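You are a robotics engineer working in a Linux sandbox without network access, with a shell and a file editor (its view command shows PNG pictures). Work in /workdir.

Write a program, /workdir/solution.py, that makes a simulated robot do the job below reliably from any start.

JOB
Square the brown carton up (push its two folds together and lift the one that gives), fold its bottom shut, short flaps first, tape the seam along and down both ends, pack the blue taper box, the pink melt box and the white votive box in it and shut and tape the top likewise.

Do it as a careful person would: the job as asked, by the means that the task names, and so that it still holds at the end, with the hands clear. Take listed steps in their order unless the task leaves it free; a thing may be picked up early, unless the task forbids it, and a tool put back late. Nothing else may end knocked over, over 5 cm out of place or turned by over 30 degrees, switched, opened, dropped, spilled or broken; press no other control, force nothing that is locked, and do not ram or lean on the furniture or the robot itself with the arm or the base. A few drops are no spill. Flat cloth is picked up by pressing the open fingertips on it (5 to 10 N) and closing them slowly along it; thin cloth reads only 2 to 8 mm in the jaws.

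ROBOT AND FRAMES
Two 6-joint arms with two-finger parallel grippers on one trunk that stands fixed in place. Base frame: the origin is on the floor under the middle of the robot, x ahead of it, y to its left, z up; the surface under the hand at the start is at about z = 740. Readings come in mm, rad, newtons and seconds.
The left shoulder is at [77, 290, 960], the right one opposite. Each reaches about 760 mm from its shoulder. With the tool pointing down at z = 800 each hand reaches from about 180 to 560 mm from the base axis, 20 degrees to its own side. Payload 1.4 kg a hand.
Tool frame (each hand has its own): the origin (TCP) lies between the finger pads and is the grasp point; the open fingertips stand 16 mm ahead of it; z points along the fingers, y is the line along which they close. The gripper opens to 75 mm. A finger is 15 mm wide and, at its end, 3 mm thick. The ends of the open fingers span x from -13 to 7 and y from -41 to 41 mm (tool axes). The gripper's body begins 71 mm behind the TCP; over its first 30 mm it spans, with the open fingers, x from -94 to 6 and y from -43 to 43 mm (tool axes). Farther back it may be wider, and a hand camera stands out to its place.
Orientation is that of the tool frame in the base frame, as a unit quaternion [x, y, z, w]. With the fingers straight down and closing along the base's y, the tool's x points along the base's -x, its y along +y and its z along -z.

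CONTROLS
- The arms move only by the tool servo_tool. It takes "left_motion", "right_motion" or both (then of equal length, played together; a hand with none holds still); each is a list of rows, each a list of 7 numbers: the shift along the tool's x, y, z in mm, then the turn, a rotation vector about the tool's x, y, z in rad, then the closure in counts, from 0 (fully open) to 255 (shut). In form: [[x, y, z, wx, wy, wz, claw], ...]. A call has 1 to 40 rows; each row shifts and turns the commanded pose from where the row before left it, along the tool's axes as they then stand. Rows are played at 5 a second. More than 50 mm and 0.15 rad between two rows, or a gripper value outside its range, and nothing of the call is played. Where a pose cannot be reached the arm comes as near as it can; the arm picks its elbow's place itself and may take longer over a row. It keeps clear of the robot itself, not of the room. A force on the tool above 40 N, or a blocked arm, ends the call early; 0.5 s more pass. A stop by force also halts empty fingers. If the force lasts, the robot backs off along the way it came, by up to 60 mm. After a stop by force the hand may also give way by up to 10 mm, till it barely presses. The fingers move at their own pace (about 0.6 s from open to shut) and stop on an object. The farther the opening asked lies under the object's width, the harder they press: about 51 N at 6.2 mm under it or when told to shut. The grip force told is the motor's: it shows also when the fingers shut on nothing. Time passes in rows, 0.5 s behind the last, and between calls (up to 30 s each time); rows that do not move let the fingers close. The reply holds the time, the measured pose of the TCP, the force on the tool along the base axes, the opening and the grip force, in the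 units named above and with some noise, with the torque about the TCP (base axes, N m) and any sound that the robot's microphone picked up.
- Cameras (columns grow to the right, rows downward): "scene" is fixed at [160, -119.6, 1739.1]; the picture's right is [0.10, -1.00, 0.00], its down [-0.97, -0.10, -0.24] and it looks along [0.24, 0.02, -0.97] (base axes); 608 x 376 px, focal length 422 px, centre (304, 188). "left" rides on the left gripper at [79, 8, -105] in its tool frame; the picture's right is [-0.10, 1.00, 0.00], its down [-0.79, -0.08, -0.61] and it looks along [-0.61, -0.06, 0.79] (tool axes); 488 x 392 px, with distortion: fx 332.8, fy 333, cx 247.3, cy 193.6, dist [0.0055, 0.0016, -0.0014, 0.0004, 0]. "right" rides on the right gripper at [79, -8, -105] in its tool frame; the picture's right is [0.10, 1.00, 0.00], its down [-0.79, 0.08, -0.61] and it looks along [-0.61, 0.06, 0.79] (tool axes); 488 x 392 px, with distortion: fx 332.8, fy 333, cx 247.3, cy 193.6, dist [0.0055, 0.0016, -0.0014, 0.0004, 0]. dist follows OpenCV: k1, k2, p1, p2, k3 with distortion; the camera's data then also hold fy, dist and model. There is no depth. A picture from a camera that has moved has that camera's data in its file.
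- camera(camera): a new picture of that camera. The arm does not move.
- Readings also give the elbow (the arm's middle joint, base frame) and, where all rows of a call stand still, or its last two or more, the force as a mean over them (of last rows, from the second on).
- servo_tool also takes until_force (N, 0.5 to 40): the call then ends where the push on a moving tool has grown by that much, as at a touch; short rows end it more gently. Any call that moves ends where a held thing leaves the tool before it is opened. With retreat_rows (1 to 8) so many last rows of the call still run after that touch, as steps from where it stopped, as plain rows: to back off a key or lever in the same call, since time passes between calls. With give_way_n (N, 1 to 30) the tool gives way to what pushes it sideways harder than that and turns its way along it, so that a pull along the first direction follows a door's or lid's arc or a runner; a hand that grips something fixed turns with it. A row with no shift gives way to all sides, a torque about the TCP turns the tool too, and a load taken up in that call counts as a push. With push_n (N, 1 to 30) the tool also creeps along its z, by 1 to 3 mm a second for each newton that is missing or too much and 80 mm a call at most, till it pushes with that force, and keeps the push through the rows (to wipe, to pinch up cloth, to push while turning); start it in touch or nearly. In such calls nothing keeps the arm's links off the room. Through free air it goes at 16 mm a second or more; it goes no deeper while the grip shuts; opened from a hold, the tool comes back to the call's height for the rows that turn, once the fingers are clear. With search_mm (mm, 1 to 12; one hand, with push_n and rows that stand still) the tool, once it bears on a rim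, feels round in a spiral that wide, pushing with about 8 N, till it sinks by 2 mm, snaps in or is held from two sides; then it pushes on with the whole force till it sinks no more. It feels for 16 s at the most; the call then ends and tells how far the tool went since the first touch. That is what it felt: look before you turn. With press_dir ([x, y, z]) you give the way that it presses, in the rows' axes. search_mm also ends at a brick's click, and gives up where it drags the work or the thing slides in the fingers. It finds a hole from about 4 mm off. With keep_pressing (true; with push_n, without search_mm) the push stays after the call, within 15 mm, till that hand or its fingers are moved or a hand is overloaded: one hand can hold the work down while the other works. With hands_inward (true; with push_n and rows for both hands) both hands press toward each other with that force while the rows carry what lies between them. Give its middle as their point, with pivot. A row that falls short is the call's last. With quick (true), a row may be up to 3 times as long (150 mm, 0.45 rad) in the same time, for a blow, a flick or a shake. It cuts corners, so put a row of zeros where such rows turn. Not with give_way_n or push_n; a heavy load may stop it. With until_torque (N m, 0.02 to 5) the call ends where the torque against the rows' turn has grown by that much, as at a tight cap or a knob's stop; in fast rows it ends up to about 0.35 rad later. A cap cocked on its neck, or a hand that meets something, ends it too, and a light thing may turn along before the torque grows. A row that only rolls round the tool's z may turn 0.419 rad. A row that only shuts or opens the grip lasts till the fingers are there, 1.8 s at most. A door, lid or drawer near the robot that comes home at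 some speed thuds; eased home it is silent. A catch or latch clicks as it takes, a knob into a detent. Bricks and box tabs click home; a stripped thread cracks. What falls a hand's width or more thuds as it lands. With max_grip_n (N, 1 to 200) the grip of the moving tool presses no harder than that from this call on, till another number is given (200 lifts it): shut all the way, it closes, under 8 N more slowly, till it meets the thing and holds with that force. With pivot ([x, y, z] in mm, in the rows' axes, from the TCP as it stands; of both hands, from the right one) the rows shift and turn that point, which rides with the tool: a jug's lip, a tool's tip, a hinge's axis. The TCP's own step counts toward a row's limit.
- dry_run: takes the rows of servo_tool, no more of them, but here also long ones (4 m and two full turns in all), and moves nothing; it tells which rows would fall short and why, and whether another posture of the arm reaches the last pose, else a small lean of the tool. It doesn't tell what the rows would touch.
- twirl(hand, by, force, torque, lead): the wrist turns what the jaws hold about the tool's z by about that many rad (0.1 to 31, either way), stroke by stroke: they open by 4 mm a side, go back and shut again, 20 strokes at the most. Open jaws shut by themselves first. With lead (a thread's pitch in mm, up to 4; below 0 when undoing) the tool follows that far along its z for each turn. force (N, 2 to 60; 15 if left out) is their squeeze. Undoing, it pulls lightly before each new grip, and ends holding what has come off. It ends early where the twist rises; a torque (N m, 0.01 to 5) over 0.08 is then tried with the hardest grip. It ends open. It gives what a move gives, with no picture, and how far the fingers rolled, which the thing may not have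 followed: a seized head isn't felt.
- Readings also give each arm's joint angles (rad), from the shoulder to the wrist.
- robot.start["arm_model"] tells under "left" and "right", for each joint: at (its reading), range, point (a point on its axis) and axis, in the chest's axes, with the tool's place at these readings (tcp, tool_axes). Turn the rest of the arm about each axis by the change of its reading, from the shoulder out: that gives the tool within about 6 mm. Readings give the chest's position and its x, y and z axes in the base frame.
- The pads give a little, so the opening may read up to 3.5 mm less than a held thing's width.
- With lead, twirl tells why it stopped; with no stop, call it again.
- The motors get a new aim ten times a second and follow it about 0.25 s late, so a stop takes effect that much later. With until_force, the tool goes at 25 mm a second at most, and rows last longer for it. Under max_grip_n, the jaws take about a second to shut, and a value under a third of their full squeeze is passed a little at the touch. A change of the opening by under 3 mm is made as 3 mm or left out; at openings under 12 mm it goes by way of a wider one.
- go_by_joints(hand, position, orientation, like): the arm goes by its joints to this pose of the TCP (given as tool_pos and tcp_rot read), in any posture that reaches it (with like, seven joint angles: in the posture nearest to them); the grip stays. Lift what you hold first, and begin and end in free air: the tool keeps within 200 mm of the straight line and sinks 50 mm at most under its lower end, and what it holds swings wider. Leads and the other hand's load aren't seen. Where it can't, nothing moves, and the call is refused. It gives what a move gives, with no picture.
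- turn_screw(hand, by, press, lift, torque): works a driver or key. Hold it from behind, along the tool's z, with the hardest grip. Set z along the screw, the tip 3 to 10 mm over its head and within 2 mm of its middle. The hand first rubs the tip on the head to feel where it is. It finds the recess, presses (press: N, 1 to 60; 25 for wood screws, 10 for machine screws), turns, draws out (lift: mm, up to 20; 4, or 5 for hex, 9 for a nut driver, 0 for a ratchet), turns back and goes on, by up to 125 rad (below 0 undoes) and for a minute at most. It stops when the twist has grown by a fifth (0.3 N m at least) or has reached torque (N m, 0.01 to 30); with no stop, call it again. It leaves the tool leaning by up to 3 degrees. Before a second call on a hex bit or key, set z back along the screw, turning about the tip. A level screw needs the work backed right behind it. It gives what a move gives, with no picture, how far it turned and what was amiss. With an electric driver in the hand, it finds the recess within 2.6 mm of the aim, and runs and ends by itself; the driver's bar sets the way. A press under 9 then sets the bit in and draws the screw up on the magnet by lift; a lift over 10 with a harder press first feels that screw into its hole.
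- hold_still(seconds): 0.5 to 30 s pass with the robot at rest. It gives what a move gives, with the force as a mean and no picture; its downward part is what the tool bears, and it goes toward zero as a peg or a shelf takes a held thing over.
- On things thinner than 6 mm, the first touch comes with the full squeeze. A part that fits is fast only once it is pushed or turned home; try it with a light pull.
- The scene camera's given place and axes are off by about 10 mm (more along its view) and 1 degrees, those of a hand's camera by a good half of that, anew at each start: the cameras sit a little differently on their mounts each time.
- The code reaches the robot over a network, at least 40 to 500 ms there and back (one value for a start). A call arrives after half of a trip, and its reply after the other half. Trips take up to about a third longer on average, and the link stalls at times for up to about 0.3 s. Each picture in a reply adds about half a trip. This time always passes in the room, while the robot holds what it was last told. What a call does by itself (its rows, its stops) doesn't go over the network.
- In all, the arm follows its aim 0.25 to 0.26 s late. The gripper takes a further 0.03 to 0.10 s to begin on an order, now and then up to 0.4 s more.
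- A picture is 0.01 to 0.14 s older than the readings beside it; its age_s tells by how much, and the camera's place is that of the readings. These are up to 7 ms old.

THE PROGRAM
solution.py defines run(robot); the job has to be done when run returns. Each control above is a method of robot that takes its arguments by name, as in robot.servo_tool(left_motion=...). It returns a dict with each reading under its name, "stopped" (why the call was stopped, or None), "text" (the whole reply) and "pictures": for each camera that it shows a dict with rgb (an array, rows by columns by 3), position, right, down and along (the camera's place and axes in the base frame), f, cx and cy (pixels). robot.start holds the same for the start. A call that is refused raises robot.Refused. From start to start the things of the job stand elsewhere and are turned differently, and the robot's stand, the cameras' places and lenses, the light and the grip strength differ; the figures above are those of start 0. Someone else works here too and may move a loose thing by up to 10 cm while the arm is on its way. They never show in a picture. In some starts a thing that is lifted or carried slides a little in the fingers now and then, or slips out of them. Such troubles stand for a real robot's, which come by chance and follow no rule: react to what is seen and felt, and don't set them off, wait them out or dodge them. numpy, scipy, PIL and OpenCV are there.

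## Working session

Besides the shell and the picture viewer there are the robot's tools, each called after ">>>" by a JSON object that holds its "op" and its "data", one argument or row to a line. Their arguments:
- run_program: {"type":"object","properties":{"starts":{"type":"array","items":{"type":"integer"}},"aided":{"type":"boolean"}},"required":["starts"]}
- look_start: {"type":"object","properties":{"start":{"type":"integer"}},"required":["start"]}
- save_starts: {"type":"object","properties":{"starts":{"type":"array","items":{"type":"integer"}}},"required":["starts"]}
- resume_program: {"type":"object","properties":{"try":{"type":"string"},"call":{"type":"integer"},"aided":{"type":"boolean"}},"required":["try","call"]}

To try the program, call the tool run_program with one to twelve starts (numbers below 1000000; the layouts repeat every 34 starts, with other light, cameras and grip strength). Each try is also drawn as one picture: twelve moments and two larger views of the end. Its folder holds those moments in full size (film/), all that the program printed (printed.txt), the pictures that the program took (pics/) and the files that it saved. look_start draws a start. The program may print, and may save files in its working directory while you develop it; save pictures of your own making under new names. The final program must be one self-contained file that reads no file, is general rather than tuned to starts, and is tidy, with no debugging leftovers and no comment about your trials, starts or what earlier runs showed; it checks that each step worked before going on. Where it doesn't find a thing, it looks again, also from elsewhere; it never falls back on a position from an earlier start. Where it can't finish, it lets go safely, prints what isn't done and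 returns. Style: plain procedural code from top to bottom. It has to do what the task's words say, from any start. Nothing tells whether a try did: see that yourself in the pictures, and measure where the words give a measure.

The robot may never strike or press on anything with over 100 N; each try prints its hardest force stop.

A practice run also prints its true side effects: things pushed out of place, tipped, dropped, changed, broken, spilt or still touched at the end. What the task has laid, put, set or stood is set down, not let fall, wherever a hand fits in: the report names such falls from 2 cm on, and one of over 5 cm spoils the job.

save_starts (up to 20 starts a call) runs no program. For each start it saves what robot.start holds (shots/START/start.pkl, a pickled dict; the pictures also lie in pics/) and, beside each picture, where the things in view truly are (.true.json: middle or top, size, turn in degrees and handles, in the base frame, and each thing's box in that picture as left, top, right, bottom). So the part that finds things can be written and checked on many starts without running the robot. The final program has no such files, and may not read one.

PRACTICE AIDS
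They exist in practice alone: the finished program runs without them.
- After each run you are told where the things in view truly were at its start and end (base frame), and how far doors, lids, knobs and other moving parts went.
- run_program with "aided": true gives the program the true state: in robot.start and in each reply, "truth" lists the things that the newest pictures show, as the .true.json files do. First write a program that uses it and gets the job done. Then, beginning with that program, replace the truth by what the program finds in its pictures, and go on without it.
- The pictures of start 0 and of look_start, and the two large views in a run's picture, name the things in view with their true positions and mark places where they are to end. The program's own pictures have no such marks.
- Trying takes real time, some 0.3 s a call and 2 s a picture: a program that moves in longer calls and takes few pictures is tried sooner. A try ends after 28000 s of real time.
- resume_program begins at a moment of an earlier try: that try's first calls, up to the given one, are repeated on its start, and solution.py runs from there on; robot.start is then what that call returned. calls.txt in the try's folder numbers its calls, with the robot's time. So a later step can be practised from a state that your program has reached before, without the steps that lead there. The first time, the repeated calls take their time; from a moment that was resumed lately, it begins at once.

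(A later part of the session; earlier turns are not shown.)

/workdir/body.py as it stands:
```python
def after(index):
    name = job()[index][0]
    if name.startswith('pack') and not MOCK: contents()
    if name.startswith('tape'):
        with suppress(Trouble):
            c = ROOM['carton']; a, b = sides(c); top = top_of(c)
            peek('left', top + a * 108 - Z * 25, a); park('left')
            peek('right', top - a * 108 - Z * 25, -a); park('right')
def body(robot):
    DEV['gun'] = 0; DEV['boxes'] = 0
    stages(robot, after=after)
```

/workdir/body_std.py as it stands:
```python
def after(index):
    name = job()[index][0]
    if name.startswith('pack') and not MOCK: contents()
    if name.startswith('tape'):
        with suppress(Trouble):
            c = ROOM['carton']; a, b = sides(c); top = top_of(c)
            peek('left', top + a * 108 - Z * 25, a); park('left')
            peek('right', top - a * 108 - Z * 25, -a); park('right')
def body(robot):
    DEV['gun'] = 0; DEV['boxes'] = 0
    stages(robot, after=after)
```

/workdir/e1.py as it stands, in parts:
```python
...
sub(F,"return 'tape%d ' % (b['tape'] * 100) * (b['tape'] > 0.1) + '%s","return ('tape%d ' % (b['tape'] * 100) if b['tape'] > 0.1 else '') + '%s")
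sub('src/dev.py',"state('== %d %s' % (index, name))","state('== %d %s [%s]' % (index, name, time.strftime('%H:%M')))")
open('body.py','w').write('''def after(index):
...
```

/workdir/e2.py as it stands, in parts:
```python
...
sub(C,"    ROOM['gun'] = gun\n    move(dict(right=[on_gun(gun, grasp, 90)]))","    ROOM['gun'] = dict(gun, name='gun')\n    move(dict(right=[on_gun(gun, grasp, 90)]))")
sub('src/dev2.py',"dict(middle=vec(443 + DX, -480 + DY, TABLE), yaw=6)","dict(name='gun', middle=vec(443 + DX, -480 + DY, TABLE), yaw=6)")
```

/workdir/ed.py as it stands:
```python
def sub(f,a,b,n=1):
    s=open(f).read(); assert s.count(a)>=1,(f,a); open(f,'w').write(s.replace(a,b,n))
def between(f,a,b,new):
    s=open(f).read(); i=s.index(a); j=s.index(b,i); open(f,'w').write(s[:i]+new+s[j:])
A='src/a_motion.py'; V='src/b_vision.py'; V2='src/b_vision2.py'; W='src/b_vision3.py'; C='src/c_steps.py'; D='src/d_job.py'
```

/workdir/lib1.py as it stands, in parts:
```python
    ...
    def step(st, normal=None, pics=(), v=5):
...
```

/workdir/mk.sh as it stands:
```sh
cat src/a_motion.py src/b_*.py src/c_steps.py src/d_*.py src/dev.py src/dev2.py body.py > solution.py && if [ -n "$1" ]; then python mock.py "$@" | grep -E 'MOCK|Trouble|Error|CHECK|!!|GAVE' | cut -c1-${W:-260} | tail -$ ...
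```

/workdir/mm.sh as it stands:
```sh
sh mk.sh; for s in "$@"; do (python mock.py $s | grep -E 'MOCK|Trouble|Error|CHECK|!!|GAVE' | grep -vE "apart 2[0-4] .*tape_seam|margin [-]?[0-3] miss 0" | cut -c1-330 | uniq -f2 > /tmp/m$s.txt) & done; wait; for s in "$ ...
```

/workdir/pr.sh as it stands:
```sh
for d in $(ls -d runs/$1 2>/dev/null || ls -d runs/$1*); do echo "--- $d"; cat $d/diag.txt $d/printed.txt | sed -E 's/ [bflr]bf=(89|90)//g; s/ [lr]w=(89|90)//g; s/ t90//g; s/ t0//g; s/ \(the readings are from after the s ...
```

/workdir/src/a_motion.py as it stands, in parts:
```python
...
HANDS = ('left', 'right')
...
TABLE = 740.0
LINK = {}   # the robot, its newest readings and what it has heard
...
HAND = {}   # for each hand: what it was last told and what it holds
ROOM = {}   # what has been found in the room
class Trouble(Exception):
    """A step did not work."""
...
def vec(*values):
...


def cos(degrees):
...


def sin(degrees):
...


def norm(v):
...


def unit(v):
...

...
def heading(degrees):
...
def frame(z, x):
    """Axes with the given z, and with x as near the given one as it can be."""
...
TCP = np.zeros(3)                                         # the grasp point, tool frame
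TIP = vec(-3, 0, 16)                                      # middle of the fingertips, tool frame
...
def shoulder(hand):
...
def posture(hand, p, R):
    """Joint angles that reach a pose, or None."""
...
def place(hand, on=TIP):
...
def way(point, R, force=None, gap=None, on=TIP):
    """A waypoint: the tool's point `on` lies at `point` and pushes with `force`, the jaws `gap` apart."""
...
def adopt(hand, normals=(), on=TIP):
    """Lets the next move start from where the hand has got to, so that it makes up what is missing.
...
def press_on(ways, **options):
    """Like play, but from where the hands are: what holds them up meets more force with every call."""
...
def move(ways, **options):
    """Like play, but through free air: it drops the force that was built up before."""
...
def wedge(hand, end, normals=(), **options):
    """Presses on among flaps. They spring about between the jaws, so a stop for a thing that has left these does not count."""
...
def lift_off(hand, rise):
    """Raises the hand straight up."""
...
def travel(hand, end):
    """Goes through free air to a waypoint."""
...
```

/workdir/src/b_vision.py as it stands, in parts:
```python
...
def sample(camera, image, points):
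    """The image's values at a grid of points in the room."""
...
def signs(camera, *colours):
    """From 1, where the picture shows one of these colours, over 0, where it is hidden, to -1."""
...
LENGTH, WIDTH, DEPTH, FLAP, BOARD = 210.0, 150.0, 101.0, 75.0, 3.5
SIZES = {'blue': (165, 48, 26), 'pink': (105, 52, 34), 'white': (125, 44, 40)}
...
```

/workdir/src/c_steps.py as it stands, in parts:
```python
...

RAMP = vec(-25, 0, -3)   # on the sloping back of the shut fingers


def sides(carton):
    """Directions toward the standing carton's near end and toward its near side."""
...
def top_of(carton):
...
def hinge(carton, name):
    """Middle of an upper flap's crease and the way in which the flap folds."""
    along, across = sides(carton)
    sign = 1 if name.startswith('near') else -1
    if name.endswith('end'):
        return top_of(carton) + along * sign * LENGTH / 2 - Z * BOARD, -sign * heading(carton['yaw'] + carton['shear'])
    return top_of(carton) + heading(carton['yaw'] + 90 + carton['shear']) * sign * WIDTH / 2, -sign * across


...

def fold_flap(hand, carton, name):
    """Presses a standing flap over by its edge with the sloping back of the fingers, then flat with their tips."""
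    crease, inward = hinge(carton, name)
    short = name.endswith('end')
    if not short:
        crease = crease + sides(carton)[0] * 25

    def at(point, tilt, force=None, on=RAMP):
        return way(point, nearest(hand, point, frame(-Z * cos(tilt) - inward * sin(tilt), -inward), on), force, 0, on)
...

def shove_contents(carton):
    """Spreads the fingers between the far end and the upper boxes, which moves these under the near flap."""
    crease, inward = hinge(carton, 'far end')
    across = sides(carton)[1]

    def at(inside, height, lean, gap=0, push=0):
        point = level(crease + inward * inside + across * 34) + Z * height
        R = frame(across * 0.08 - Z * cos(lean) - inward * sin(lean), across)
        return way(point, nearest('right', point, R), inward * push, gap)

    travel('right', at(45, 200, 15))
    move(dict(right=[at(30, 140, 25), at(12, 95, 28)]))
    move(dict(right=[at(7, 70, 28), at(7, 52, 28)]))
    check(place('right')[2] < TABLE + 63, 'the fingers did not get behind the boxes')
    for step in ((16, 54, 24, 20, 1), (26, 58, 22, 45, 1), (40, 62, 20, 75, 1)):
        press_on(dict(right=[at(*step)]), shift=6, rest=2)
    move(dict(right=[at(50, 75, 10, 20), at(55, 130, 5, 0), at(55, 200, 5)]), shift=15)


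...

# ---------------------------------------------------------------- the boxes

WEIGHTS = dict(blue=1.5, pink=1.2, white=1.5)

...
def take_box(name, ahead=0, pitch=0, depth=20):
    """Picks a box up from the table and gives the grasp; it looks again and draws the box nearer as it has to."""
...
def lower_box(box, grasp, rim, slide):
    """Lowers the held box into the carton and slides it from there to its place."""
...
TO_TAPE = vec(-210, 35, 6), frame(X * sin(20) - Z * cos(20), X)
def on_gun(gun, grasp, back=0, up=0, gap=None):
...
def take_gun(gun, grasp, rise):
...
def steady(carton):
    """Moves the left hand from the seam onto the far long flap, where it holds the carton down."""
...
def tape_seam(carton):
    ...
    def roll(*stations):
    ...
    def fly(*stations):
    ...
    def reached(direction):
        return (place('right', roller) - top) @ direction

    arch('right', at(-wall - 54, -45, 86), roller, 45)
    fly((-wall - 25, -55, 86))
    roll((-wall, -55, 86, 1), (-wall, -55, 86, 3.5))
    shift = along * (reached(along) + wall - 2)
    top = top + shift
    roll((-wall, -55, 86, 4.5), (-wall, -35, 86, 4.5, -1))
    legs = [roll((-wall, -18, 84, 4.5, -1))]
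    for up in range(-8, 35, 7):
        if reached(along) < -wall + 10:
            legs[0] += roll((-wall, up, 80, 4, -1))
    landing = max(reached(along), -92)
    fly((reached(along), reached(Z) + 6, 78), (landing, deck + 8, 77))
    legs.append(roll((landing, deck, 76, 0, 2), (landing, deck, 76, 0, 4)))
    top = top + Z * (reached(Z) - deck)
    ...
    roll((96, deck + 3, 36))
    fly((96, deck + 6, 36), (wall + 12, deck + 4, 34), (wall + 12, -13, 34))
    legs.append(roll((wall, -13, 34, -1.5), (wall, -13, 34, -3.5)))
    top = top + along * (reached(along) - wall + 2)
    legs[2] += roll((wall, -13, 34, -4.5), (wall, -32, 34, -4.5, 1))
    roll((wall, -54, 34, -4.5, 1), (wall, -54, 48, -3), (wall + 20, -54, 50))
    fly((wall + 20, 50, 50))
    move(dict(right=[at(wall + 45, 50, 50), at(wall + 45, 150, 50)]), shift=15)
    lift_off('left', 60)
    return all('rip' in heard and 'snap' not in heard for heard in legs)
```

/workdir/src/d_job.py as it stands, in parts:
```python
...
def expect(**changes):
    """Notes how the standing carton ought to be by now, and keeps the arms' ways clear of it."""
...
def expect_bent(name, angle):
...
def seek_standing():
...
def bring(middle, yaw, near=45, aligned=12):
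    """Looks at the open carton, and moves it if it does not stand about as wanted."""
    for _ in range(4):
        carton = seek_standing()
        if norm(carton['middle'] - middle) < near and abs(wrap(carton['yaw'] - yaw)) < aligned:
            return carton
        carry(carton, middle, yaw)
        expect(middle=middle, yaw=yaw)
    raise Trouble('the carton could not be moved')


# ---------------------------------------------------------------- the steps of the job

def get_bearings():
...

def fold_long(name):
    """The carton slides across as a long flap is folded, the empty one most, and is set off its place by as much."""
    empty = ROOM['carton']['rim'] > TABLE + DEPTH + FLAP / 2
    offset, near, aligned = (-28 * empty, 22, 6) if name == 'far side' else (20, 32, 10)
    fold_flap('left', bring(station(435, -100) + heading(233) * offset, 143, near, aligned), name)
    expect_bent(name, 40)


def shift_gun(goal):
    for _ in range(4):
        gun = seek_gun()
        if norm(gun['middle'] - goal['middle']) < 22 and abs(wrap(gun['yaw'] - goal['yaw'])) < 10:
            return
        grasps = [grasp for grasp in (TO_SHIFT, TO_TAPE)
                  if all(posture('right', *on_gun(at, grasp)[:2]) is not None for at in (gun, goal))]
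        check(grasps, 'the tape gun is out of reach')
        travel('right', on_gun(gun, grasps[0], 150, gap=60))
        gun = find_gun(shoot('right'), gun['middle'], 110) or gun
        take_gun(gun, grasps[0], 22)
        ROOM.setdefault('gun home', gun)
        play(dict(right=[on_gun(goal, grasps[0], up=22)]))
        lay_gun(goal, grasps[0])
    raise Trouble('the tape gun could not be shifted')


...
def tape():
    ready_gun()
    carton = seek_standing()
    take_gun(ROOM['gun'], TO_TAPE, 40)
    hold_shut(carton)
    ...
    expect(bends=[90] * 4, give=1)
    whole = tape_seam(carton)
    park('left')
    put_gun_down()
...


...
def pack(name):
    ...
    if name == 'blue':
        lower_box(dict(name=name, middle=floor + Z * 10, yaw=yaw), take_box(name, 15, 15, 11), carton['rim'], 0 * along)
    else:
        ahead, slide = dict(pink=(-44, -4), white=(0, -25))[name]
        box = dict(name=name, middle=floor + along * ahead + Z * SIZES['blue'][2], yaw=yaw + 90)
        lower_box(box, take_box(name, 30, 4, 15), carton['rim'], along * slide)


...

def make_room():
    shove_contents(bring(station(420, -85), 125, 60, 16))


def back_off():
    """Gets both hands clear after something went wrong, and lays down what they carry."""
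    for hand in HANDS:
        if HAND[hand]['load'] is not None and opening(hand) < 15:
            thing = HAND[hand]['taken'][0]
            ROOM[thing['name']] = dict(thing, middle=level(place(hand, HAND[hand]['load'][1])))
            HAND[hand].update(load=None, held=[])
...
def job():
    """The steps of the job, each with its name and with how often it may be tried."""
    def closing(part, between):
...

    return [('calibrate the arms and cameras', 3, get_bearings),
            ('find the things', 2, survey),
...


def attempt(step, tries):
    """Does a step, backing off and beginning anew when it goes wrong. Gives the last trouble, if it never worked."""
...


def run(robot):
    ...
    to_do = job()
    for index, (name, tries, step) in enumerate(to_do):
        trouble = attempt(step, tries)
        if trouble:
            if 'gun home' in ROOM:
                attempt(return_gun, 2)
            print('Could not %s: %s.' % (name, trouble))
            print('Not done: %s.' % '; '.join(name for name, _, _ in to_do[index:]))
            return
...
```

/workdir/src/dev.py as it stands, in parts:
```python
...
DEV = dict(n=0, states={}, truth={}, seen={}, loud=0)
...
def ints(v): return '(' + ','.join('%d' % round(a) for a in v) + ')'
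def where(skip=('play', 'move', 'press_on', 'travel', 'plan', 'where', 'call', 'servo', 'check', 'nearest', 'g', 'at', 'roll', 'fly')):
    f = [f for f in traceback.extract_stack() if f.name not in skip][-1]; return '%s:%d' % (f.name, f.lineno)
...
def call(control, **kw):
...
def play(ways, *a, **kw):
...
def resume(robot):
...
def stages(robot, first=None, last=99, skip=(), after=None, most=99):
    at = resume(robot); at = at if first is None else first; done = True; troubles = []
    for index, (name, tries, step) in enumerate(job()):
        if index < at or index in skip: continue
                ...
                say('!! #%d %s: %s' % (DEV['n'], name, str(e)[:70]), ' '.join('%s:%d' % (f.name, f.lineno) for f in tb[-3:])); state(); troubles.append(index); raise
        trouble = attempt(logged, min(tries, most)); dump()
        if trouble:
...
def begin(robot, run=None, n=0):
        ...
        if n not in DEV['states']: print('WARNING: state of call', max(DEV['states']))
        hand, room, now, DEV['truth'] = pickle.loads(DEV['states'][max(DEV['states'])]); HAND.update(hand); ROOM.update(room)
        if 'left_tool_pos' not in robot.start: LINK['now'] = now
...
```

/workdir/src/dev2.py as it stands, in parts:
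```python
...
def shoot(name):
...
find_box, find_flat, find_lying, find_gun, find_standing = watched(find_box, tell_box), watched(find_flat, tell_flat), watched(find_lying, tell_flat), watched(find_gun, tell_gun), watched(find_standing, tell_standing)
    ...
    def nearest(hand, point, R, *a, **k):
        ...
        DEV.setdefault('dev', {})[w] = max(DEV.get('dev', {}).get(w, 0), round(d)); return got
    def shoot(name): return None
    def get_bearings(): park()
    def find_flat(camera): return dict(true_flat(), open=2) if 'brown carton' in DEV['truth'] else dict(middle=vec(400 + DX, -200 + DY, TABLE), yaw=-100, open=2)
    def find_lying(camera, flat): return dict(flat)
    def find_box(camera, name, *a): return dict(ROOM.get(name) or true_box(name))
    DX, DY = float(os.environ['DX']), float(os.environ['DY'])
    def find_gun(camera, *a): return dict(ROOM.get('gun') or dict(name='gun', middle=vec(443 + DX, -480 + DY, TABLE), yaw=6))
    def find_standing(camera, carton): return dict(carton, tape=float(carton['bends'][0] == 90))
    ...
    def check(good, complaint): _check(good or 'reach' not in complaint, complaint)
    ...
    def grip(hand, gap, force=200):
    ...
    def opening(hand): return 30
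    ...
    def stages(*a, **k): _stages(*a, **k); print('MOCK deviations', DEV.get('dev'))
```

```bash
cd /workdir && cat > e5.py <<'E'
exec(open('ed.py').read())
sub(C,"RAMP = vec(-25, 0, -3)   # on the sloping back of the shut fingers\n","RAMP = vec(-25, 0, -3)    # on the sloping back of the shut fingers\nHOLLOW = vec(-58, 0, -42)   # farther up, where that back is hollow\n")
between(C,"def fold_flap(hand, carton, name):","def shove_contents",'''def flap_edge(crease, inward, angle):
    """The outer edge of a flap that is bent in by an angle."""
    return crease + inward * (76 * sin(angle) - 2 * cos(angle)) + Z * (76 * cos(angle) + 2 * sin(angle))


def stroke(hand, inward, point, tilt, force=None, on=RAMP):
    """A waypoint with the back of the shut fingers over a flap, and their tips toward its crease."""
    return way(point, nearest(hand, point, frame(-Z * cos(tilt) - inward * sin(tilt), -inward), on), force, 0, on)


def fold_flap(hand, carton, name):
    """Presses a standing flap over by its edge with the sloping back of the fingers, then flat with their tips."""
    crease, inward = hinge(carton, name)
    at, edge = partial(stroke, hand, inward), partial(flap_edge, crease, inward)
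    tilt = 37 if name.endswith('end') else 33
    travel(hand, at(edge(0) - inward * 8 + Z * 34, tilt))
    move({hand: [at(edge(0) - inward * 8 + Z * 10, tilt)]})
    for angle, push, press in ((0, 1, 4), (14, 2, 8), (28, 2, 8), (42, 2, 8), (56, 1, 8), (70, 0, 9)):
        press_on({hand: [at(edge(angle), tilt, inward * push - Z * press)]}, shift=8)
    check(place(hand)[2] < crease[2] + 56, 'the flap at the %s did not give' % name)
    tip, presses = vec(*place(hand)[:2], crease[2]), ()
    if name.endswith('end'):
        presses = (8, 5, 0, 10), (0, 11, 0, 11), (-10, 17, 0, 10), (-16, 22, 0, 8)
    elif name == 'near side':
        tip, presses = crease + inward * 46, ((16, 6, 3, 9), (4, 12, 1.5, 11), (0, 16, 0, 12))
    for up, lean, push, press in presses:
        adopt(hand, [Z])
        play({hand: [at(tip + Z * up, tilt - lean, inward * push - Z * press, TIP)]}, shift=8)
    rise = ((15, 5, 20, -Z * 2), (45, 12, 20, None)) if presses else ((35, 10, 30, -Z * 2), (65, 20, 25, None))
    move({hand: [at(tip + Z * up - inward * back, lean, force, TIP) for up, back, lean, force in (*rise, (105, 18, 15, None))]},
         shift=10, rest=0)


def flatten_flap(carton, name):
    """Presses a half-folded long flap flat by its edge, so that it springs back less."""
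    crease, inward = hinge(carton, name)

    def at(angle, tilt, press=0, up=0):
        return stroke('left', inward, flap_edge(crease, inward, angle) + Z * up, tilt, -Z * press, HOLLOW)

    travel('left', at(35, 32, up=45))
    move(dict(left=[at(35, 32, up=10)]))
    for station in ((40, 33, 3), (55, 35, 6), (70, 38, 8), (82, 41, 9), (90, 44, 9)):
        press_on(dict(left=[at(*station)]), shift=8)
    reached = place('left', HOLLOW)[2] - crease[2]
    move(dict(left=[at(70, 38, 3), at(50, 34), at(45, 30, up=55)]), shift=10, rest=0)
    check(reached < 25, 'the flap at the %s did not give' % name)


def splay_flap(hand, carton, name):
    """Bends a standing long flap outward, so that it does not lean into the way of the short ones."""
    crease, inward = hinge(carton, name)
    along = sides(carton)[0]

    def at(angle, radius=48, press=0, gap=None):
        up = Z * cos(angle) - inward * sin(angle)
        point = crease - inward * 2 + up * radius
        R = frame(-up, along * np.sign(along @ (shoulder(hand) - crease)))
        return way(point, nearest(hand, point, R, TCP), -Z * press, gap, TCP)

    travel(hand, at(0, 113, gap=56))
    move({hand: [at(0)]})
    check(grip(hand, 0) > 1, 'the flap was missed')
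    play({hand: [at(angle, press=press) for angle, press in ((0, 4), (12, 5), (24, 5), (33, 5), (20, 4), (4, 0))]}, shift=8)
    grip(hand, 40)
    lift_off(hand, 75)


def crease_flap(carton, name):
    """Squeezes a half-folded short flap toward the inside of its wall, so that it stays down."""
    crease, inward = hinge(carton, name)
    across = unit(np.cross(Z, inward))
    across = across * np.sign(across @ sides(carton)[1])

    def at(outer, gap, up, press=0):
        point = crease + inward * (gap / 2 - outer) + across * 42 + Z * up
        return way(point, nearest('right', point, frame(across * 0.08 - Z, across)), -Z * press, gap)

    travel('right', at(15, 58, 95))
    move(dict(right=[at(15, 58, 50)]))
    for outer, gap, up, press in ((15, 58, 28, 2), (15, 58, 8, 6), (14, 57, -12, 7), (9, 50, -30, 6), (6, 44, -44, 4)):
        wedge('right', at(outer, gap, up, press), [Z])
        check(place('right')[2] < crease[2] + up + 22, 'the fingers did not get astride the wall')
    for gap in (34, 24):
        wedge('right', at(5, gap, -46, 3), [Z], rest=3, max_grip_n=25)
    squeezed = opening('right')
    for station in ((6, 36, -44, 2), (8, 44, -30, 1), (10, 50, -10), (12, 52, 30), (12, 52, 100)):
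        wedge('right', at(*station), [Z], rest=0, free=True)
    check(squeezed < 41, 'the flap at the %s did not give' % name)


''')
sub(C,'''    if name.endswith('end'):
        return top_of(carton) + along * sign * LENGTH / 2 - Z * BOARD, -sign * heading(carton['yaw'] + carton['shear'])
    return top_of(carton) + heading(carton['yaw'] + 90 + carton['shear']) * sign * WIDTH / 2, -sign * across
''','''    if name.endswith('end'):
        return top_of(carton) + along * sign * LENGTH / 2 - Z * BOARD, -sign * heading(carton['yaw'] + carton['shear'])
    return top_of(carton) + heading(carton['yaw'] + 90 + carton['shear']) * sign * WIDTH / 2 + along * 25, -sign * across
''')
sub(C,'''"""Middle of an upper flap's crease and the way in which the flap folds."""''','''"""The point of an upper flap's crease at which it is worked, and the way in which the flap folds."""''')
between(C,"    for step in ((16, 54, 24, 20, 1)","\n\n# ---------------------------------------------------------------- the boxes",'''    for step in ((16, 54, 24, 20, 1), (26, 58, 22, 45, 1), (40, 62, 20, 75, 1), (62, 62, 3, 68, 2)):
        press_on(dict(right=[at(*step)]), shift=6, rest=2)
    move(dict(right=[at(58, 75, 4, 20), at(55, 130, 5, 0), at(55, 200, 5)]), shift=15)


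def hold_shut(carton, taped):
    """Presses both long flaps flat with the left fingers astride the seam, and keeps them so."""
    along = sides(carton)[0]
    point = top_of(carton) + along * 55
    R = frame(-along * sin(35) - Z * cos(35), along)
    travel('left', way(point + Z * 100, R, gap=40 if taped else 75))
    move(dict(left=[way(point + Z * (14 if taped else 55), R)]))
    closing = ((4, 40, 4), (4, 40, 10)) if taped else ((38, 75, 3), (28, 64, 8), (18, 46, 12), (8, 40, 13))
    for height, gap, force in (*closing, (4, 40, 15)):
        wedge('left', way(point + Z * height, R, -Z * force, gap), rest=2)
    check(abs(place('left')[2] - point[2] - 4) < 14, 'the long flaps did not close')
''')
between(C,"    roll((-wall, -55, 86, 4.5), (-wall, -35, 86, 4.5, -1))","    lift_off('left', 60)",'''    for force in (4.5, 5.5, 6.5):
        if 'rip' in roll((-wall, -55, 86, force)):
            break
    force += 0.5
    legs = [roll((-wall, -35, 86, force, -1), (-wall, -18, 84, force, -1))]
    if 'rip' not in legs[0]:
        fly((-wall - 30, -18, 84), (-wall - 45, 60, 84))
        raise Trouble('the tape did not stick')
    for up in range(-8, 35, 7):
        if reached(along) < -wall + 10:
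            legs[0] += roll((-wall, up, 80, force - 1, -1))
    landing = max(reached(along), -92)
    fly((reached(along), reached(Z) + 6, 78), (landing, deck + 8, 77))
    legs.append(roll((landing, deck, 76, 0, 2), (landing, deck, 76, 0, 4)))
    top = top + Z * (reached(Z) - deck)
    legs[1] += roll((landing, deck, 76, 0, force), (-62, deck, 78, 1, force), (-40, deck, 78, 1, force))
    steady(carton)
    for ahead, slope in ((-15, 75), (15, 68), (45, 55), (65, 45), (78, 38)):
        legs[1] += roll((ahead, deck, slope, 0, force))
        top = top + Z * (reached(Z) - deck + 2) * 0.7
    top = top - shift * 0.35
    for ahead in (86, 93, 99, 105):
        if reached(along) < 93:
            legs[1] += roll((ahead, deck, 36, 0, force + 1))
    roll((96, deck + 3, 36))
    fly((96, deck + 6, 36), (wall + 12, deck + 4, 34), (wall + 12, -12, 34))
    legs.append(roll((wall, -12, 34, -1.5), (wall, -12, 34, -3.5)))
    top = top + along * (reached(along) - wall + 2)
    legs[2] += roll((wall, -12, 34, -force - 0.5), (wall, -32, 34, -force - 0.5, 1))
    roll((wall, -52, 34, -force, 1), (wall, -52, 48, -3), (wall + 20, -52, 50))
    fly((wall + 20, 50, 50))
    move(dict(right=[at(wall + 45, 50, 50), at(wall + 45, 150, 50)]), shift=15)
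''')
# job
sub(D,'''def fold_long(name):
    """The carton slides across as a long flap is folded, the empty one most, and is set off its place by as much."""
    empty = ROOM['carton']['rim'] > TABLE + DEPTH + FLAP / 2
    offset, near, aligned = (-28 * empty, 22, 6) if name == 'far side' else (20, 32, 10)
    fold_flap('left', bring(station(435, -100) + heading(233) * offset, 143, near, aligned), name)
    expect_bent(name, 40)
''','''def splay_long():
    for hand, name in zip(HANDS, ('far side', 'near side')):
        splay_flap(hand, bring(station(420, -85), 125, 60, 16), name)


def fold_long(name):
    """The carton slides across as a long flap is folded, and is set off its place by as much."""
    offset, near, aligned = (-12, 20, 6) if name == 'far side' else (8, 22, 6)
    fold_flap('left', bring(station(445, -100) + heading(233) * offset, 143, near, aligned), name)
    expect_bent(name, 35)


def flatten_long(name):
    flatten_flap(seek_standing(), name)
    expect_bent(name, 45)
''')
sub(D,'''        travel('right', on_gun(gun, grasps[0], 150, gap=60))
        gun = find_gun(shoot('right'), gun['middle'], 110) or gun
''','''        above = [on_gun(gun, grasps[0], back, gap=60) for back in (150, 125, 100)]
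        above = [end for end in above if posture('right', *end[:2]) is not None]
        if above:
            travel('right', above[0])
            gun = find_gun(shoot('right'), gun['middle'], 110) or gun
''')
between(D,"    carton = seek_standing()\n    take_gun(ROOM['gun'], TO_TAPE, 40)","    whole = tape_seam",'''    carton = seek_standing()
    taped = carton['tape'] > 0.35
    if not taped:
        expect(bends=[90, 90, 45, 45])
    take_gun(ROOM['gun'], TO_TAPE, 40)
    hold_shut(carton, taped)
    held = find_standing(shoot('scene'), dict(carton, bends=[90] * 4, give=1))
    check(not held or norm(held['middle'] - carton['middle']) < 16, 'the long flaps did not close')
    expect(bends=[90] * 4, give=1)
''')
sub(D,'''def make_room():
    shove_contents(bring(station(420, -85), 125, 60, 16))
''','''def make_room():
    """Shoves the upper boxes along until none shows where the far flap has to swing."""
    for _ in range(3):
        carton = bring(station(420, -85), 125, 60, 16)
        shove_contents(carton)
        (along, across), camera = sides(carton), shoot('right')
        gap = along * np.arange(-95, -38, 3)[:, None, None] + across * np.arange(-60, 61, 3)[:, None]
        if np.mean(sample(camera, signs(camera, 'pink'), carton['middle'] + Z * 67 + gap) > 0.3) < 0.01:
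            return
''')
sub(D,"lower_box(dict(name=name, middle=floor + Z * 10, yaw=yaw), take_box(name, 15, 15, 11), carton['rim'], 0 * along)","box = dict(name=name, middle=floor + heading(yaw + 90) * 7 + Z * 10, yaw=yaw)\n        lower_box(box, take_box(name, 15, 15, 11), carton['rim'], 0 * along)")
sub(D,'''        ahead, slide = dict(pink=(-44, -4), white=(0, -25))[name]
        box = dict(name=name, middle=floor + along * ahead + Z * SIZES['blue'][2], yaw=yaw + 90)
''','''        ahead, aside, slide = dict(pink=(-44, 12, -4), white=(0, 4, -25))[name]
        box = dict(name=name, middle=floor + along * ahead + heading(yaw + 90) * aside + Z * SIZES['blue'][2], yaw=yaw + 90)
''')
between(D,'''    """The steps of the job, each with''',"    return [('calibrate",'''    """The steps of the job, each with its name, how often it may be tried and maybe a remedy for when it has failed."""
    def closing(part, between):
        return [('fold the near short %s flap' % part, 4, partial(fold_short, 'near end'), splay_long),
                ('crease that flap', 5, partial(crease_short, 'near end')),
                *between,
                ('fold the far short %s flap' % part, 4, partial(fold_short, 'far end'), splay_long),
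                ('crease that flap', 5, partial(crease_short, 'far end')),
                ('fold the far long %s flap' % part, 3, partial(fold_long, 'far side')),
                ('flatten that flap', 3, partial(flatten_long, 'far side')),
                ('fold the near long %s flap' % part, 3, partial(fold_long, 'near side')),
                ('tape the %s' % part, 6, tape)]

''')
between(D,"def attempt(step, tries):","            step()\n",'''def attempt(tries, step, remedy=None):
    """Does a step, backing off and beginning anew when it goes wrong. Gives the last trouble, if it never worked."""
    for number in range(tries):
        try:
            if remedy and number % 2:
                remedy()
''')
sub(D,'''    for index, (name, tries, step) in enumerate(to_do):
        trouble = attempt(step, tries)''','''    for index, (name, *how) in enumerate(to_do):
        trouble = attempt(*how)''')
sub(D,"attempt(return_gun, 2)","attempt(2, return_gun)")
sub(D,"'; '.join(name for name, _, _ in to_do[index:])","'; '.join(name for name, *_ in to_do[index:])")
sub('src/dev.py',"for index, (name, tries, step) in enumerate(job()):","for index, (name, tries, step, *remedy) in enumerate(job()):")
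sub('src/dev.py',"attempt(logged, min(tries, most))","attempt(min(tries, most), logged, *remedy)")
sub('src/dev.py',"'g', 'at', 'roll', 'fly')","'g', 'at', 'roll', 'fly', 'wedge')")
sub('src/dev.py',"hand, room, now, DEV['truth'] = pickle.loads(DEV['states'][max(DEV['states'])]); HAND.update(hand); ROOM.update(room)","hand, room, now, DEV['truth'] = pickle.loads(DEV['states'][max(DEV['states'])]); HAND.update({h: dict(dict(anchored=True), **v) for h, v in hand.items()}); ROOM.update(room)")
sub('src/dev2.py',"    def shoot(name): return None\n","    def shoot(name): return None\n    def make_room(): shove_contents(bring(station(420, -85), 125, 60, 16))\n    _roll = call\n    def call(*a, **k):\n        r = _roll(*a, **k); LINK['heard'] += 'rip'; return r\n")
E
python e5.py && cp body_std.py body.py && sh mm.sh 12 4 0
```

```text
-- 12
MOCK deviations {'within_reach': 68, 'take_box': 7, 'lay_box': 0, 'hook_box': 49, 'drag_flat': 27, 'pin_lower_layer': 0, 'lift_off': 12, 'stroke': 24, 'crease_flap': 21, 'carry': 10, 'arch': 11, 'steady': 0, 'align': 33, 'turn_over': 0, 'lower_box': 15, 'shove_contents': 9}
MOCK END, time 1438
-- 4
MOCK deviations {'within_reach': 51, 'take_box': 10, 'lay_box': 0, 'hook_box': 42, 'drag_flat': 9, 'pin_lower_layer': 7, 'lift_off': 12, 'stroke': 24, 'crease_flap': 21, 'carry': 10, 'arch': 11, 'steady': 0, 'align': 33, 'turn_over': 0, 'lower_box': 15, 'shove_contents': 9}
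MOCK END, time 1402
-- 0
MOCK deviations {'within_reach': 14, 'take_box': 0, 'lay_box': 0, 'hook_box': 12, 'drag_flat': 5, 'pin_lower_layer': 0, 'lift_off': 12, 'stroke': 23, 'crease_flap': 17, 'carry': 8, 'arch': 9, 'steady': 0, 'align': 31, 'turn_over': 0, 'lower_box': 13, 'shove_contents': 5}
MOCK END, time 1387
```

```bash
cd /workdir && DEVS=stroke python mock.py 0 | grep 'MOCK stroke' | awk '{print $3,$4}' | sed -n '1,62p' | paste -sd' ' | cut -c1-2200; cat mock.py | head -40
```

```text
(354,9,1022) (-4,0,0) (354,9,998) (-1,0,0) (359,3,988) (-1,0,0) (369,-12,987) (-2,0,0) (379,-27,981) (-2,0,0) (388,-39,970) (-2,0,0) (395,-50,957) (-2,0,0) (400,-57,940) (-1,0,0) (384,-33,920) (0,0,0) (384,-33,912) (0,0,0) (384,-33,902) (0,0,0) (384,-33,896) (0,0,0) (381,-29,928) (0,0,0) (377,-23,958) (-1,0,0) (374,-18,1018) (-10,1,1) (486,-179,1022) (0,0,0) (486,-179,998) (0,0,0) (481,-173,988) (0,0,0) (471,-158,987) (0,0,0) (461,-143,981) (0,0,0) (452,-131,970) (0,0,0) (445,-120,957) (0,0,0) (440,-113,940) (0,0,0) (456,-137,920) (0,0,0) (456,-137,912) (0,0,0) (456,-137,902) (0,0,0) (456,-137,896) (0,0,0) (459,-141,928) (0,0,0) (463,-147,958) (0,0,0) (467,-152,1018) (8,2,0) (483,-7,1026) (-19,1,1) (483,-7,1002) (-17,1,1) (479,-14,992) (-16,0,1) (467,-29,990) (-17,0,1) (457,-43,984) (-18,-1,1) (448,-55,974) (-18,-2,1) (440,-65,960) (-17,-2,1) (435,-72,944) (-17,-2,1) (462,-45,951) (-17,-1,2) (468,-37,981) (-18,-1,2) (467,-39,1021) (-23,0,3) (452,-49,1024) (-19,0,-2) (452,-49,989) (-15,-1,-1) (449,-53,976) (-14,-1,-1) (441,-64,961) (-14,-2,-1) (435,-72,944) (-14,-2,-1) (432,-75,929) (-13,-2,-1) (432,-76,918) (-13,-2,-1) (435,-72,944) (-14,-2,-1) (443,-61,966) (-14,-1,-1) (446,-57,1026) (-20,-1,-1) (381,-143,1026) (13,4,0) (381,-143,1002) (10,3,0) (386,-137,992) (9,3,0) (397,-122,990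) (9,2,0) (408,-108,984) (9,2,0) (417,-96,974) (9,1,0) (424,-86,960) (8,1,0) (430,-79,944) (7,1,0) (415,-99,932) (7,1,-1) (415,-99,920) (7,1,-1) (415,-99,916) (7,1,-1)
"""mock.py START | RUN CALL : runs solution.py on a kinematic stand-in (no physics)."""
import sys,glob,pickle,os,runpy,numpy as np,kin,lay,traceback
from scipy.spatial.transform import Rotation as Rot
class Mock:
    class Refused(Exception): pass
    def __init__(s,start,run=None,n=0):
        s.M,s.start=kin.load(start); s.q={h:s.M[h]['at'].copy() for h in s.M}; s.truth=list(lay.full(start).values()); s.t=0; s.claw={h:0 for h in s.M}
        s.pics=s.start['pictures']
        if run:
            st=pickle.load(open(run+'/states.pkl','rb'))['states']; H,room,now,truth=pickle.loads(st[max(k for k in st if k<=n)])
            s.q={h:H[h]['q'] for h in H}; s.cmd={h:H[h]['aim'] for h in H}; s.claw={h:H[h]['claw'] for h in H}
            s.truth=[dict(v,name=k) for k,v in truth.items()]
            s.t=now['time_s']; s.start=s.reply(); s.start.update({k:now[k] for k in ('left_tool_pos','right_tool_pos')})
        else:
            s.cmd={h:kin.fk(s.M[h],s.q[h])[:2] for h in s.M}; s.start=dict(s.start,truth=s.truth)
    def reply(s):
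        r=dict(time_s=s.t,stopped=None,text='',pictures={},truth=s.truth)
        for h in s.M:
            p,R=kin.fk(s.M[h],s.q[h])[:2]
            r.update({h+'_tool_pos':p.tolist(),h+'_tcp_rot':Rot.from_matrix(R).as_quat().tolist(),h+'_ft_force':[0,0,0],h+'_moment':[0,0,0],h+'_gripper_width':75-s.claw[h]/255*75,h+'_finger_force':0,h+'_joint angles':np.insert(s.q[h],2,0).tolist()})
        return r
    def servo_tool(s,**kw):
        LAG=0
        for h in s.M:
            rows=kw.get(h+'_motion') or []
            assert len(rows)<=40
            for r in rows:
                assert np.linalg.norm(r[:3])<=50 and np.linalg.norm(r[3:6])<=0.15 and 0<=r[6]<=255,r
                p,R=s.cmd[h]; s.cmd[h]=(p+R@r[:3],R@Rot.from_rotvec(r[3:6]).as_matrix()); s.claw[h]=r[6]
                q,e=kin.ik(s.M[h],*s.cmd[h],s.q[h])
                if e>3: print('MOCK: out of reach',h,s.cmd[h][0],e)
                s.q[h]=np.clip(s.q[h],q-LAG,q+LAG)
        s.t+=0.8+0.2*max(len(kw.get(h+'_motion') or []) for h in s.M)
        return s.reply()
    def go_by_joints(s,hand,position,orientation,like): s.cmd[hand]=np.array(position),Rot.from_quat(orientation).as_matrix(); return s.reply()
    def hold_still(s,seconds): s.t+=seconds; return s.reply()
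    def camera(s,camera): return dict(pictures={camera:s.pics[camera]},text='',truth=s.truth)
if len(sys.argv)>2:
    run=glob.glob('/workdir/runs/%s*'%sys.argv[1])[0]; r=Mock(int(run.split('start')[1])%34,run,int(sys.argv[2]))
else: r=Mock(int(sys.argv[1]))
```

```bash
cd /workdir
cat > body.py <<'E'
def body(robot):
    stages(robot, last=13)
E
sh mk.sh
```

```text
(no output)
```

>>> {"op": "resume_program", "data": {
  "try": "095_start86",
  "call": 197,
  "aided": true
}}

```text
start 86: the program ran to its end; ended at 610 s after 49 calls; force stops 0; side effects: none; picture: runs/096_start86/film.png
truly, at the start (base frame, mm): brown carton middle [428.0, -55.0, 742.0], turned -90.0 degrees; blue taper box middle [398.0, 200.0, 753.0], turned 2.0 degrees; brown carton inside top [383.0, -55.0, 818.0], turned -90.0 degrees; pink melt box middle [396.0, 118.0, 757.0], turned 5.0 degrees; white votive box middle [628.0, 174.0, 760.0], turned -110.0 degrees; brown carton back bottom flap middle [339.0, -205.0, 751.0], turned to 0.0 degrees (shut 90.0, open 0.0); brown carton back wall middle [428.0, -205.0, 751.0], turned to 178.0 degrees (shut 90.0, open 0.0); brown carton front bottom flap middle [339.0, -55.0, 742.0], turned to 0.0 degrees (shut 90.0, open 0.0); purple wax rosette middle [398.0, 336.0, 766.0], turned 132.0 degrees; brown carton left bottom flap middle [343.0, -25.0, 748.0], turned to 0.0 degrees (shut 90.0, open 0.0); brown carton left wall middle [428.0, -25.0, 748.0], turned to 2.0 degrees (shut 90.0, open 0.0); teal wax rosette middle [458.0, 336.0, 766.0], turned -154.0 degrees; brown carton back top flap middle [517.0, -205.0, 751.0], turned to 0.0 degrees (shut 90.0, open 0.0); pink wax bloom middle [398.0, 394.0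, 766.0], turned 95.0 degrees; brown carton front top flap middle [517.0, -55.0, 742.0], turned to 0.0 degrees (shut 90.0, open 0.0); plant board middle [458.0, 365.0, 750.0], turned -90.0 degrees
truly, at the end (base frame, mm): brown carton middle [488.0, -39.0, 866.0], turned 143.0 degrees; blue taper box middle [312.0, 591.0, 753.0], turned 89.0 degrees; pink melt box middle [311.0, 427.0, 757.0], turned 89.0 degrees; white votive box middle [315.0, 288.0, 760.0], turned 90.0 degrees; brown carton back bottom flap middle [408.0, -135.0, 942.0], turned to 48.6 degrees (shut 90.0, open 0.0); brown carton right bottom flap middle [384.0, -59.0, 912.0], turned to 91.6 degrees (shut 90.0, open 0.0); brown carton front bottom flap middle [471.0, -62.0, 943.0], turned to 47.3 degrees (shut 90.0, open 0.0); brown carton left bottom flap middle [495.0, -139.0, 913.0], turned to 90.2 degrees (shut 90.0, open 0.0); brown carton back wall middle [391.0, -158.0, 866.0], turned to 92.6 degrees (shut 90.0, open 0.0); brown carton right wall middle [354.0, -34.0, 866.0], turned to 87.4 degrees (shut 90.0, open 0.0); brown carton left wall middle [525.0, -163.0, 866.0], turned to 87.4 degrees (shut 90.0, open 0.0); brown carton back top flap middle [391.0, -158.0, 778.0], turned to -0.1 degrees (shut 90.0, open 0.0); brown carton right top flap middle [354.0, -34.0, 782.0], turned to 0.0 degrees (shut 90.0, open 0.0); brown carton front top flap middle [487.0, -40.0, 778.0], turned to 2.1 degrees (shut 90.0, open 0.0); brown carton left top flap middle [525.0, -163.0, 782.0], turned to 0.0 degrees (shut 90.0, open 0.0); green tape gun middle [462.0, -443.0, 769.0], turned 6.0 degrees
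truly, parts that move: brown carton back bottom flap turns from 90 (shut) to 0 (open) degrees: 0 at the start, -19.4 to 90.3 on the way, 48.6 at the end; brown carton back wall turns from 90 (shut) to 0 (open) degrees: 178 at the start, 45 to 178 on the way, 92.6 at the end; brown carton front bottom flap turns from 90 (shut) to 0 (open) degrees: 0 at the start, -0.2 to 89.3 on the way, 47.3 at the end; brown carton left bottom flap turns from 90 (shut) to 0 (open) degrees: 0 at the start, -0.1 to 160.8 on the way, 90.2 at the end; brown carton left wall turns from 90 (shut) to 0 (open) degrees: 2 at the start, 2 to 135 on the way, 87.4 at the end; brown carton back top flap turns from 90 (shut) to 0 (open) degrees: 0 at the start, -2.8 to 6.4 on the way, -0.1 at the end; brown carton front top flap turns from 90 (shut) to 0 (open) degrees: 0 at the start, -3 to 5.6 on the way, 2.1 at the end; brown carton left top flap turns from 90 (shut) to 0 (open) degrees: 0 at the start, 0 to 0 on the way, 0 at the end
resumed (np.float64(1.0), '095_start86', 11, 197)
got to 14 troubles in []
```

```bash
cd /workdir && python t83.py 096_start86 left 200 246 | grep -vE 'park|shoot|carry|lift' | sed -E 's/ w0//; s/ t 90//' | cut -c1-130;  G=standing sh pr.sh 096_start86 | cut -c1-100
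```

```text
-- 096_start86
210 fold_1155 tip (14,-108,108) e (-2,4,0) carton (0,-1,0) flaps (90,92,0,-4) F (9,-2,-3) z (-34,-54,-77) 
211 fold_1156 tip (18,-113,75) e (1,-1,-8) carton (0,-1,0) flaps (90,92,0,-4) F (-2,0,2) z (-28,-54,-79) 
212 fold_1158 tip (18,-103,69) e (1,2,-4) carton (-1,0,0) flaps (90,92,3,-4) F (7,-3,3) z (-28,-52,-81) 
213 fold_1158 tip (18,-92,68) e (1,-1,-3) carton (0,4,0) flaps (90,92,11,-4) F (6,-5,5) z (-28,-53,-80) 
214 fold_1158 tip (16,-88,68) e (2,-2,3) carton (2,16,-1) flaps (90,92,14,-4) F (-7,-1,10) z (-31,-51,-80) 
215 fold_1158 tip (16,-76,63) e (2,4,9) carton (1,27,-1) flaps (90,92,23,-4) F (7,-5,7) z (-32,-50,-80) 
216 fold_1158 tip (16,-41,29) e (1,17,-11) carton (1,18,-1) flaps (90,92,62,-11) F (4,-1,7) z (-29,-44,-85) 
217 fold_1158 tip (16,-55,10) e (2,-1,-13) carton (1,22,-1) flaps (90,92,74,-10) F (5,-2,6) z (-26,-48,-84) 
218 fold_1169 tip (16,-82,108) e (2,-1,3) carton (4,30,2) flaps (90,92,37,-7) F (-7,2,2) z (-40,-25,-88) 
219 mark:1845 tip (17,-81,114) e (3,-1,9) carton (4,30,2) flaps (90,92,37,-7) F (-7,2,3) z (-41,-24,-88) 
223 flatt1180 tip (1,-103,91) e (0,4,2) carton (0,-1,0) flaps (90,92,37,-7) F (-2,0,2) z (-38,-47,-80) 
224 flatt1181 tip (7,-109,51) e (2,-2,-2) carton (0,-1,0) flaps (90,92,37,-7) F (0,0,2) z (-30,-48,-82) 
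225 flatt1183 tip (7,-92,33) e (1,5,-7) carton (0,-6,0) flaps (90,92,54,-7) F (8,-1,1) z (-29,-49,-82) 
226 flatt1183 tip (7,-81,19) e (3,3,-8) carton (1,-6,-1) flaps (90,92,67,-7) F (2,-1,3) z (-28,-50,-82) 
227 flatt1183 tip (8,-76,5) e (4,0,-8) carton (1,-6,-1) flaps (90,92,82,-7) F (7,-3,2) z (-26,-56,-79) 
228 flatt1183 tip (7,-74,4) e (2,-2,2) carton (1,-6,-1) flaps (90,93,86,-7) F (1,-2,7) z (-27,-60,-75) 
229 flatt1183 tip (4,-73,2) e (0,-2,8) carton (2,-6,-1) flaps (90,99,89,-8) F (9,-4,7) z (-29,-64,-71) 
230 flatt1185 tip (2,-91,90) e (2,0,2) carton (0,-6,0) flaps (90,92,47,-7) F (-2,1,-2) z (-39,-43,-81) 
231 mark:1845 tip (2,-91,90) e (2,0,2) carton (0,-6,0) flaps (90,92,47,-7) F (-2,0,-3) z (-39,-43,-81) 
234 fold_1155 tip (30,123,105) e (4,8,-3) carton (0,-1,0) flaps (90,92,47,-7) F (8,-1,-3) z (-19,60,-78) 
235 fold_1156 tip (24,114,79) e (-2,-1,-4) carton (0,-1,0) flaps (90,92,47,-7) F (10,0,-3) z (-16,58,-80) 
236 fold_1158 tip (26,105,71) e (-1,-3,-2) carton (0,-3,0) flaps (90,92,47,-6) F (5,1,2) z (-14,57,-81) 
237 fold_1158 tip (25,95,71) e (1,-3,-1) carton (1,-10,0) flaps (90,92,47,2) F (-2,3,6) z (-13,57,-81) 
238 fold_1158 tip (25,79,69) e (0,0,4) carton (1,-10,0) flaps (90,92,47,13) F (-5,3,9) z (-14,57,-81) 
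239 fold_1158 tip (24,64,62) e (0,-1,7) carton (2,-11,0) flaps (90,92,47,26) F (8,3,6) z (-14,57,-81) 
240 fold_1158 tip (25,35,34) e (0,-12,-7) carton (1,-5,0) flaps (90,92,49,57) F (0,1,11) z (-11,53,-84) 
241 fold_1158 tip (27,42,14) e (2,2,-10) carton (1,-7,0) flaps (90,92,70,72) F (-1,1,9) z (-7,56,-83) 
242 fold_1167 tip (26,41,7) e (-1,0,-8) carton (1,-12,0) flaps (90,92,71,79) F (-8,2,10) z (-10,46,-88) 
243 fold_1167 tip (28,41,-1) e (1,2,-5) carton (2,-11,0) flaps (90,92,73,90) F (5,1,12) z (-10,38,-92) 
244 fold_1167 tip (29,43,-2) e (2,5,-1) carton (1,-9,0) flaps (90,92,70,90) F (7,0,12) z (-9,33,-94) 
245 fold_1169 tip (27,60,106) e (1,1,1) carton (2,-12,-1) flaps (90,92,47,49) F (0,-1,-2) z (-29,33,-90) 
246 mark:1845 tip (27,59,107) e (1,1,3) carton (2,-12,-1) flaps (90,92,47,49) F (0,-1,-3) z (-30,33,-90) 
--- runs/096_start86
#199 s standing  (425,-98,117,-3,916) err(-3,-1,0,0) true(93,92,0,-7) fit(62,96)
#208 s standing  (455,-90,142,-3,916) err(-1,-1,0,0) true(90,92,0,-4) fit(70,99)
#221 s standing  (433,-112,144,-3,916) err(-1,-1,0,0) true(90,92,37,-7) fit(79,99)
#233 s standing  (435,-108,144,-3,916) err(-1,-1,0,0) true(90,92,47,-7) fit(77,99)
```

```bash
cd /workdir && cat > body.py <<'E'
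def body(robot):
    def after(index):
        if index == 14:
            try: tape()
            except Trouble as e: print('retape', e)
    _bring = bring
    resume(robot)
    try: splay_long()
    except Trouble as e: print('splay', e); back_off()
    globals()['resume'] = lambda robot: 11
    stages(robot, last=14, after=after)
E
sh mk.sh
```

```text
(no output)
```

>>> {"op": "resume_program", "data": {
  "try": "095_start86",
  "call": 197,
  "aided": true
}}

```text
start 86: the program ran to its end; ended at 952 s after 200 calls; force stops 0; side effects: none; picture: runs/097_start86/film.png
truly, at the start (base frame, mm): brown carton middle [428.0, -55.0, 742.0], turned -90.0 degrees; blue taper box middle [398.0, 200.0, 753.0], turned 2.0 degrees; brown carton inside top [383.0, -55.0, 818.0], turned -90.0 degrees; pink melt box middle [396.0, 118.0, 757.0], turned 5.0 degrees; white votive box middle [628.0, 174.0, 760.0], turned -110.0 degrees; brown carton back bottom flap middle [339.0, -205.0, 751.0], turned to 0.0 degrees (shut 90.0, open 0.0); brown carton back wall middle [428.0, -205.0, 751.0], turned to 178.0 degrees (shut 90.0, open 0.0); brown carton front bottom flap middle [339.0, -55.0, 742.0], turned to 0.0 degrees (shut 90.0, open 0.0); purple wax rosette middle [398.0, 336.0, 766.0], turned 132.0 degrees; brown carton left bottom flap middle [343.0, -25.0, 748.0], turned to 0.0 degrees (shut 90.0, open 0.0); brown carton left wall middle [428.0, -25.0, 748.0], turned to 2.0 degrees (shut 90.0, open 0.0); teal wax rosette middle [458.0, 336.0, 766.0], turned -154.0 degrees; brown carton back top flap middle [517.0, -205.0, 751.0], turned to 0.0 degrees (shut 90.0, open 0.0); pink wax bloom middle [398.0, 394.0, 766.0], turned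 95.0 degrees; brown carton front top flap middle [517.0, -55.0, 742.0], turned to 0.0 degrees (shut 90.0, open 0.0); plant board middle [458.0, 365.0, 750.0], turned -90.0 degrees
truly, at the end (base frame, mm): brown carton middle [508.0, -23.0, 866.0], turned 147.0 degrees; blue taper box middle [312.0, 591.0, 753.0], turned 89.0 degrees; brown carton inside top [467.0, -88.0, 911.0], turned 147.0 degrees; pink melt box middle [311.0, 427.0, 757.0], turned 89.0 degrees; white votive box middle [315.0, 288.0, 760.0], turned 90.0 degrees
truly, parts that move: brown carton back bottom flap turns from 90 (shut) to 0 (open) degrees: 0 at the start, -17.2 to 90.4 on the way, 90.2 at the end; brown carton back wall turns from 90 (shut) to 0 (open) degrees: 178 at the start, 90.6 to 178 on the way, 92.5 at the end; brown carton front bottom flap turns from 90 (shut) to 0 (open) degrees: 0 at the start, -0.1 to 90.3 on the way, 90.3 at the end; brown carton left bottom flap turns from 90 (shut) to 0 (open) degrees: 0 at the start, 0 to 93.2 on the way, 90.5 at the end; brown carton left wall turns from 90 (shut) to 0 (open) degrees: 2 at the start, 2 to 89.4 on the way, 87.5 at the end; brown carton back top flap turns from 90 (shut) to 0 (open) degrees: 0 at the start, -2.4 to 7.3 on the way, 1.1 at the end; brown carton front top flap turns from 90 (shut) to 0 (open) degrees: 0 at the start, -3.3 to 9.6 on the way, 1.8 at the end; brown carton right bottom flap turns from 90 (shut) to 0 (open) degrees: 91.6 at the start, 91.3 to 97.6 on the way, 91.4 at the end
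resumed (np.float64(1.0), '095_start86', 11, 197)
got to 15 troubles in []
```

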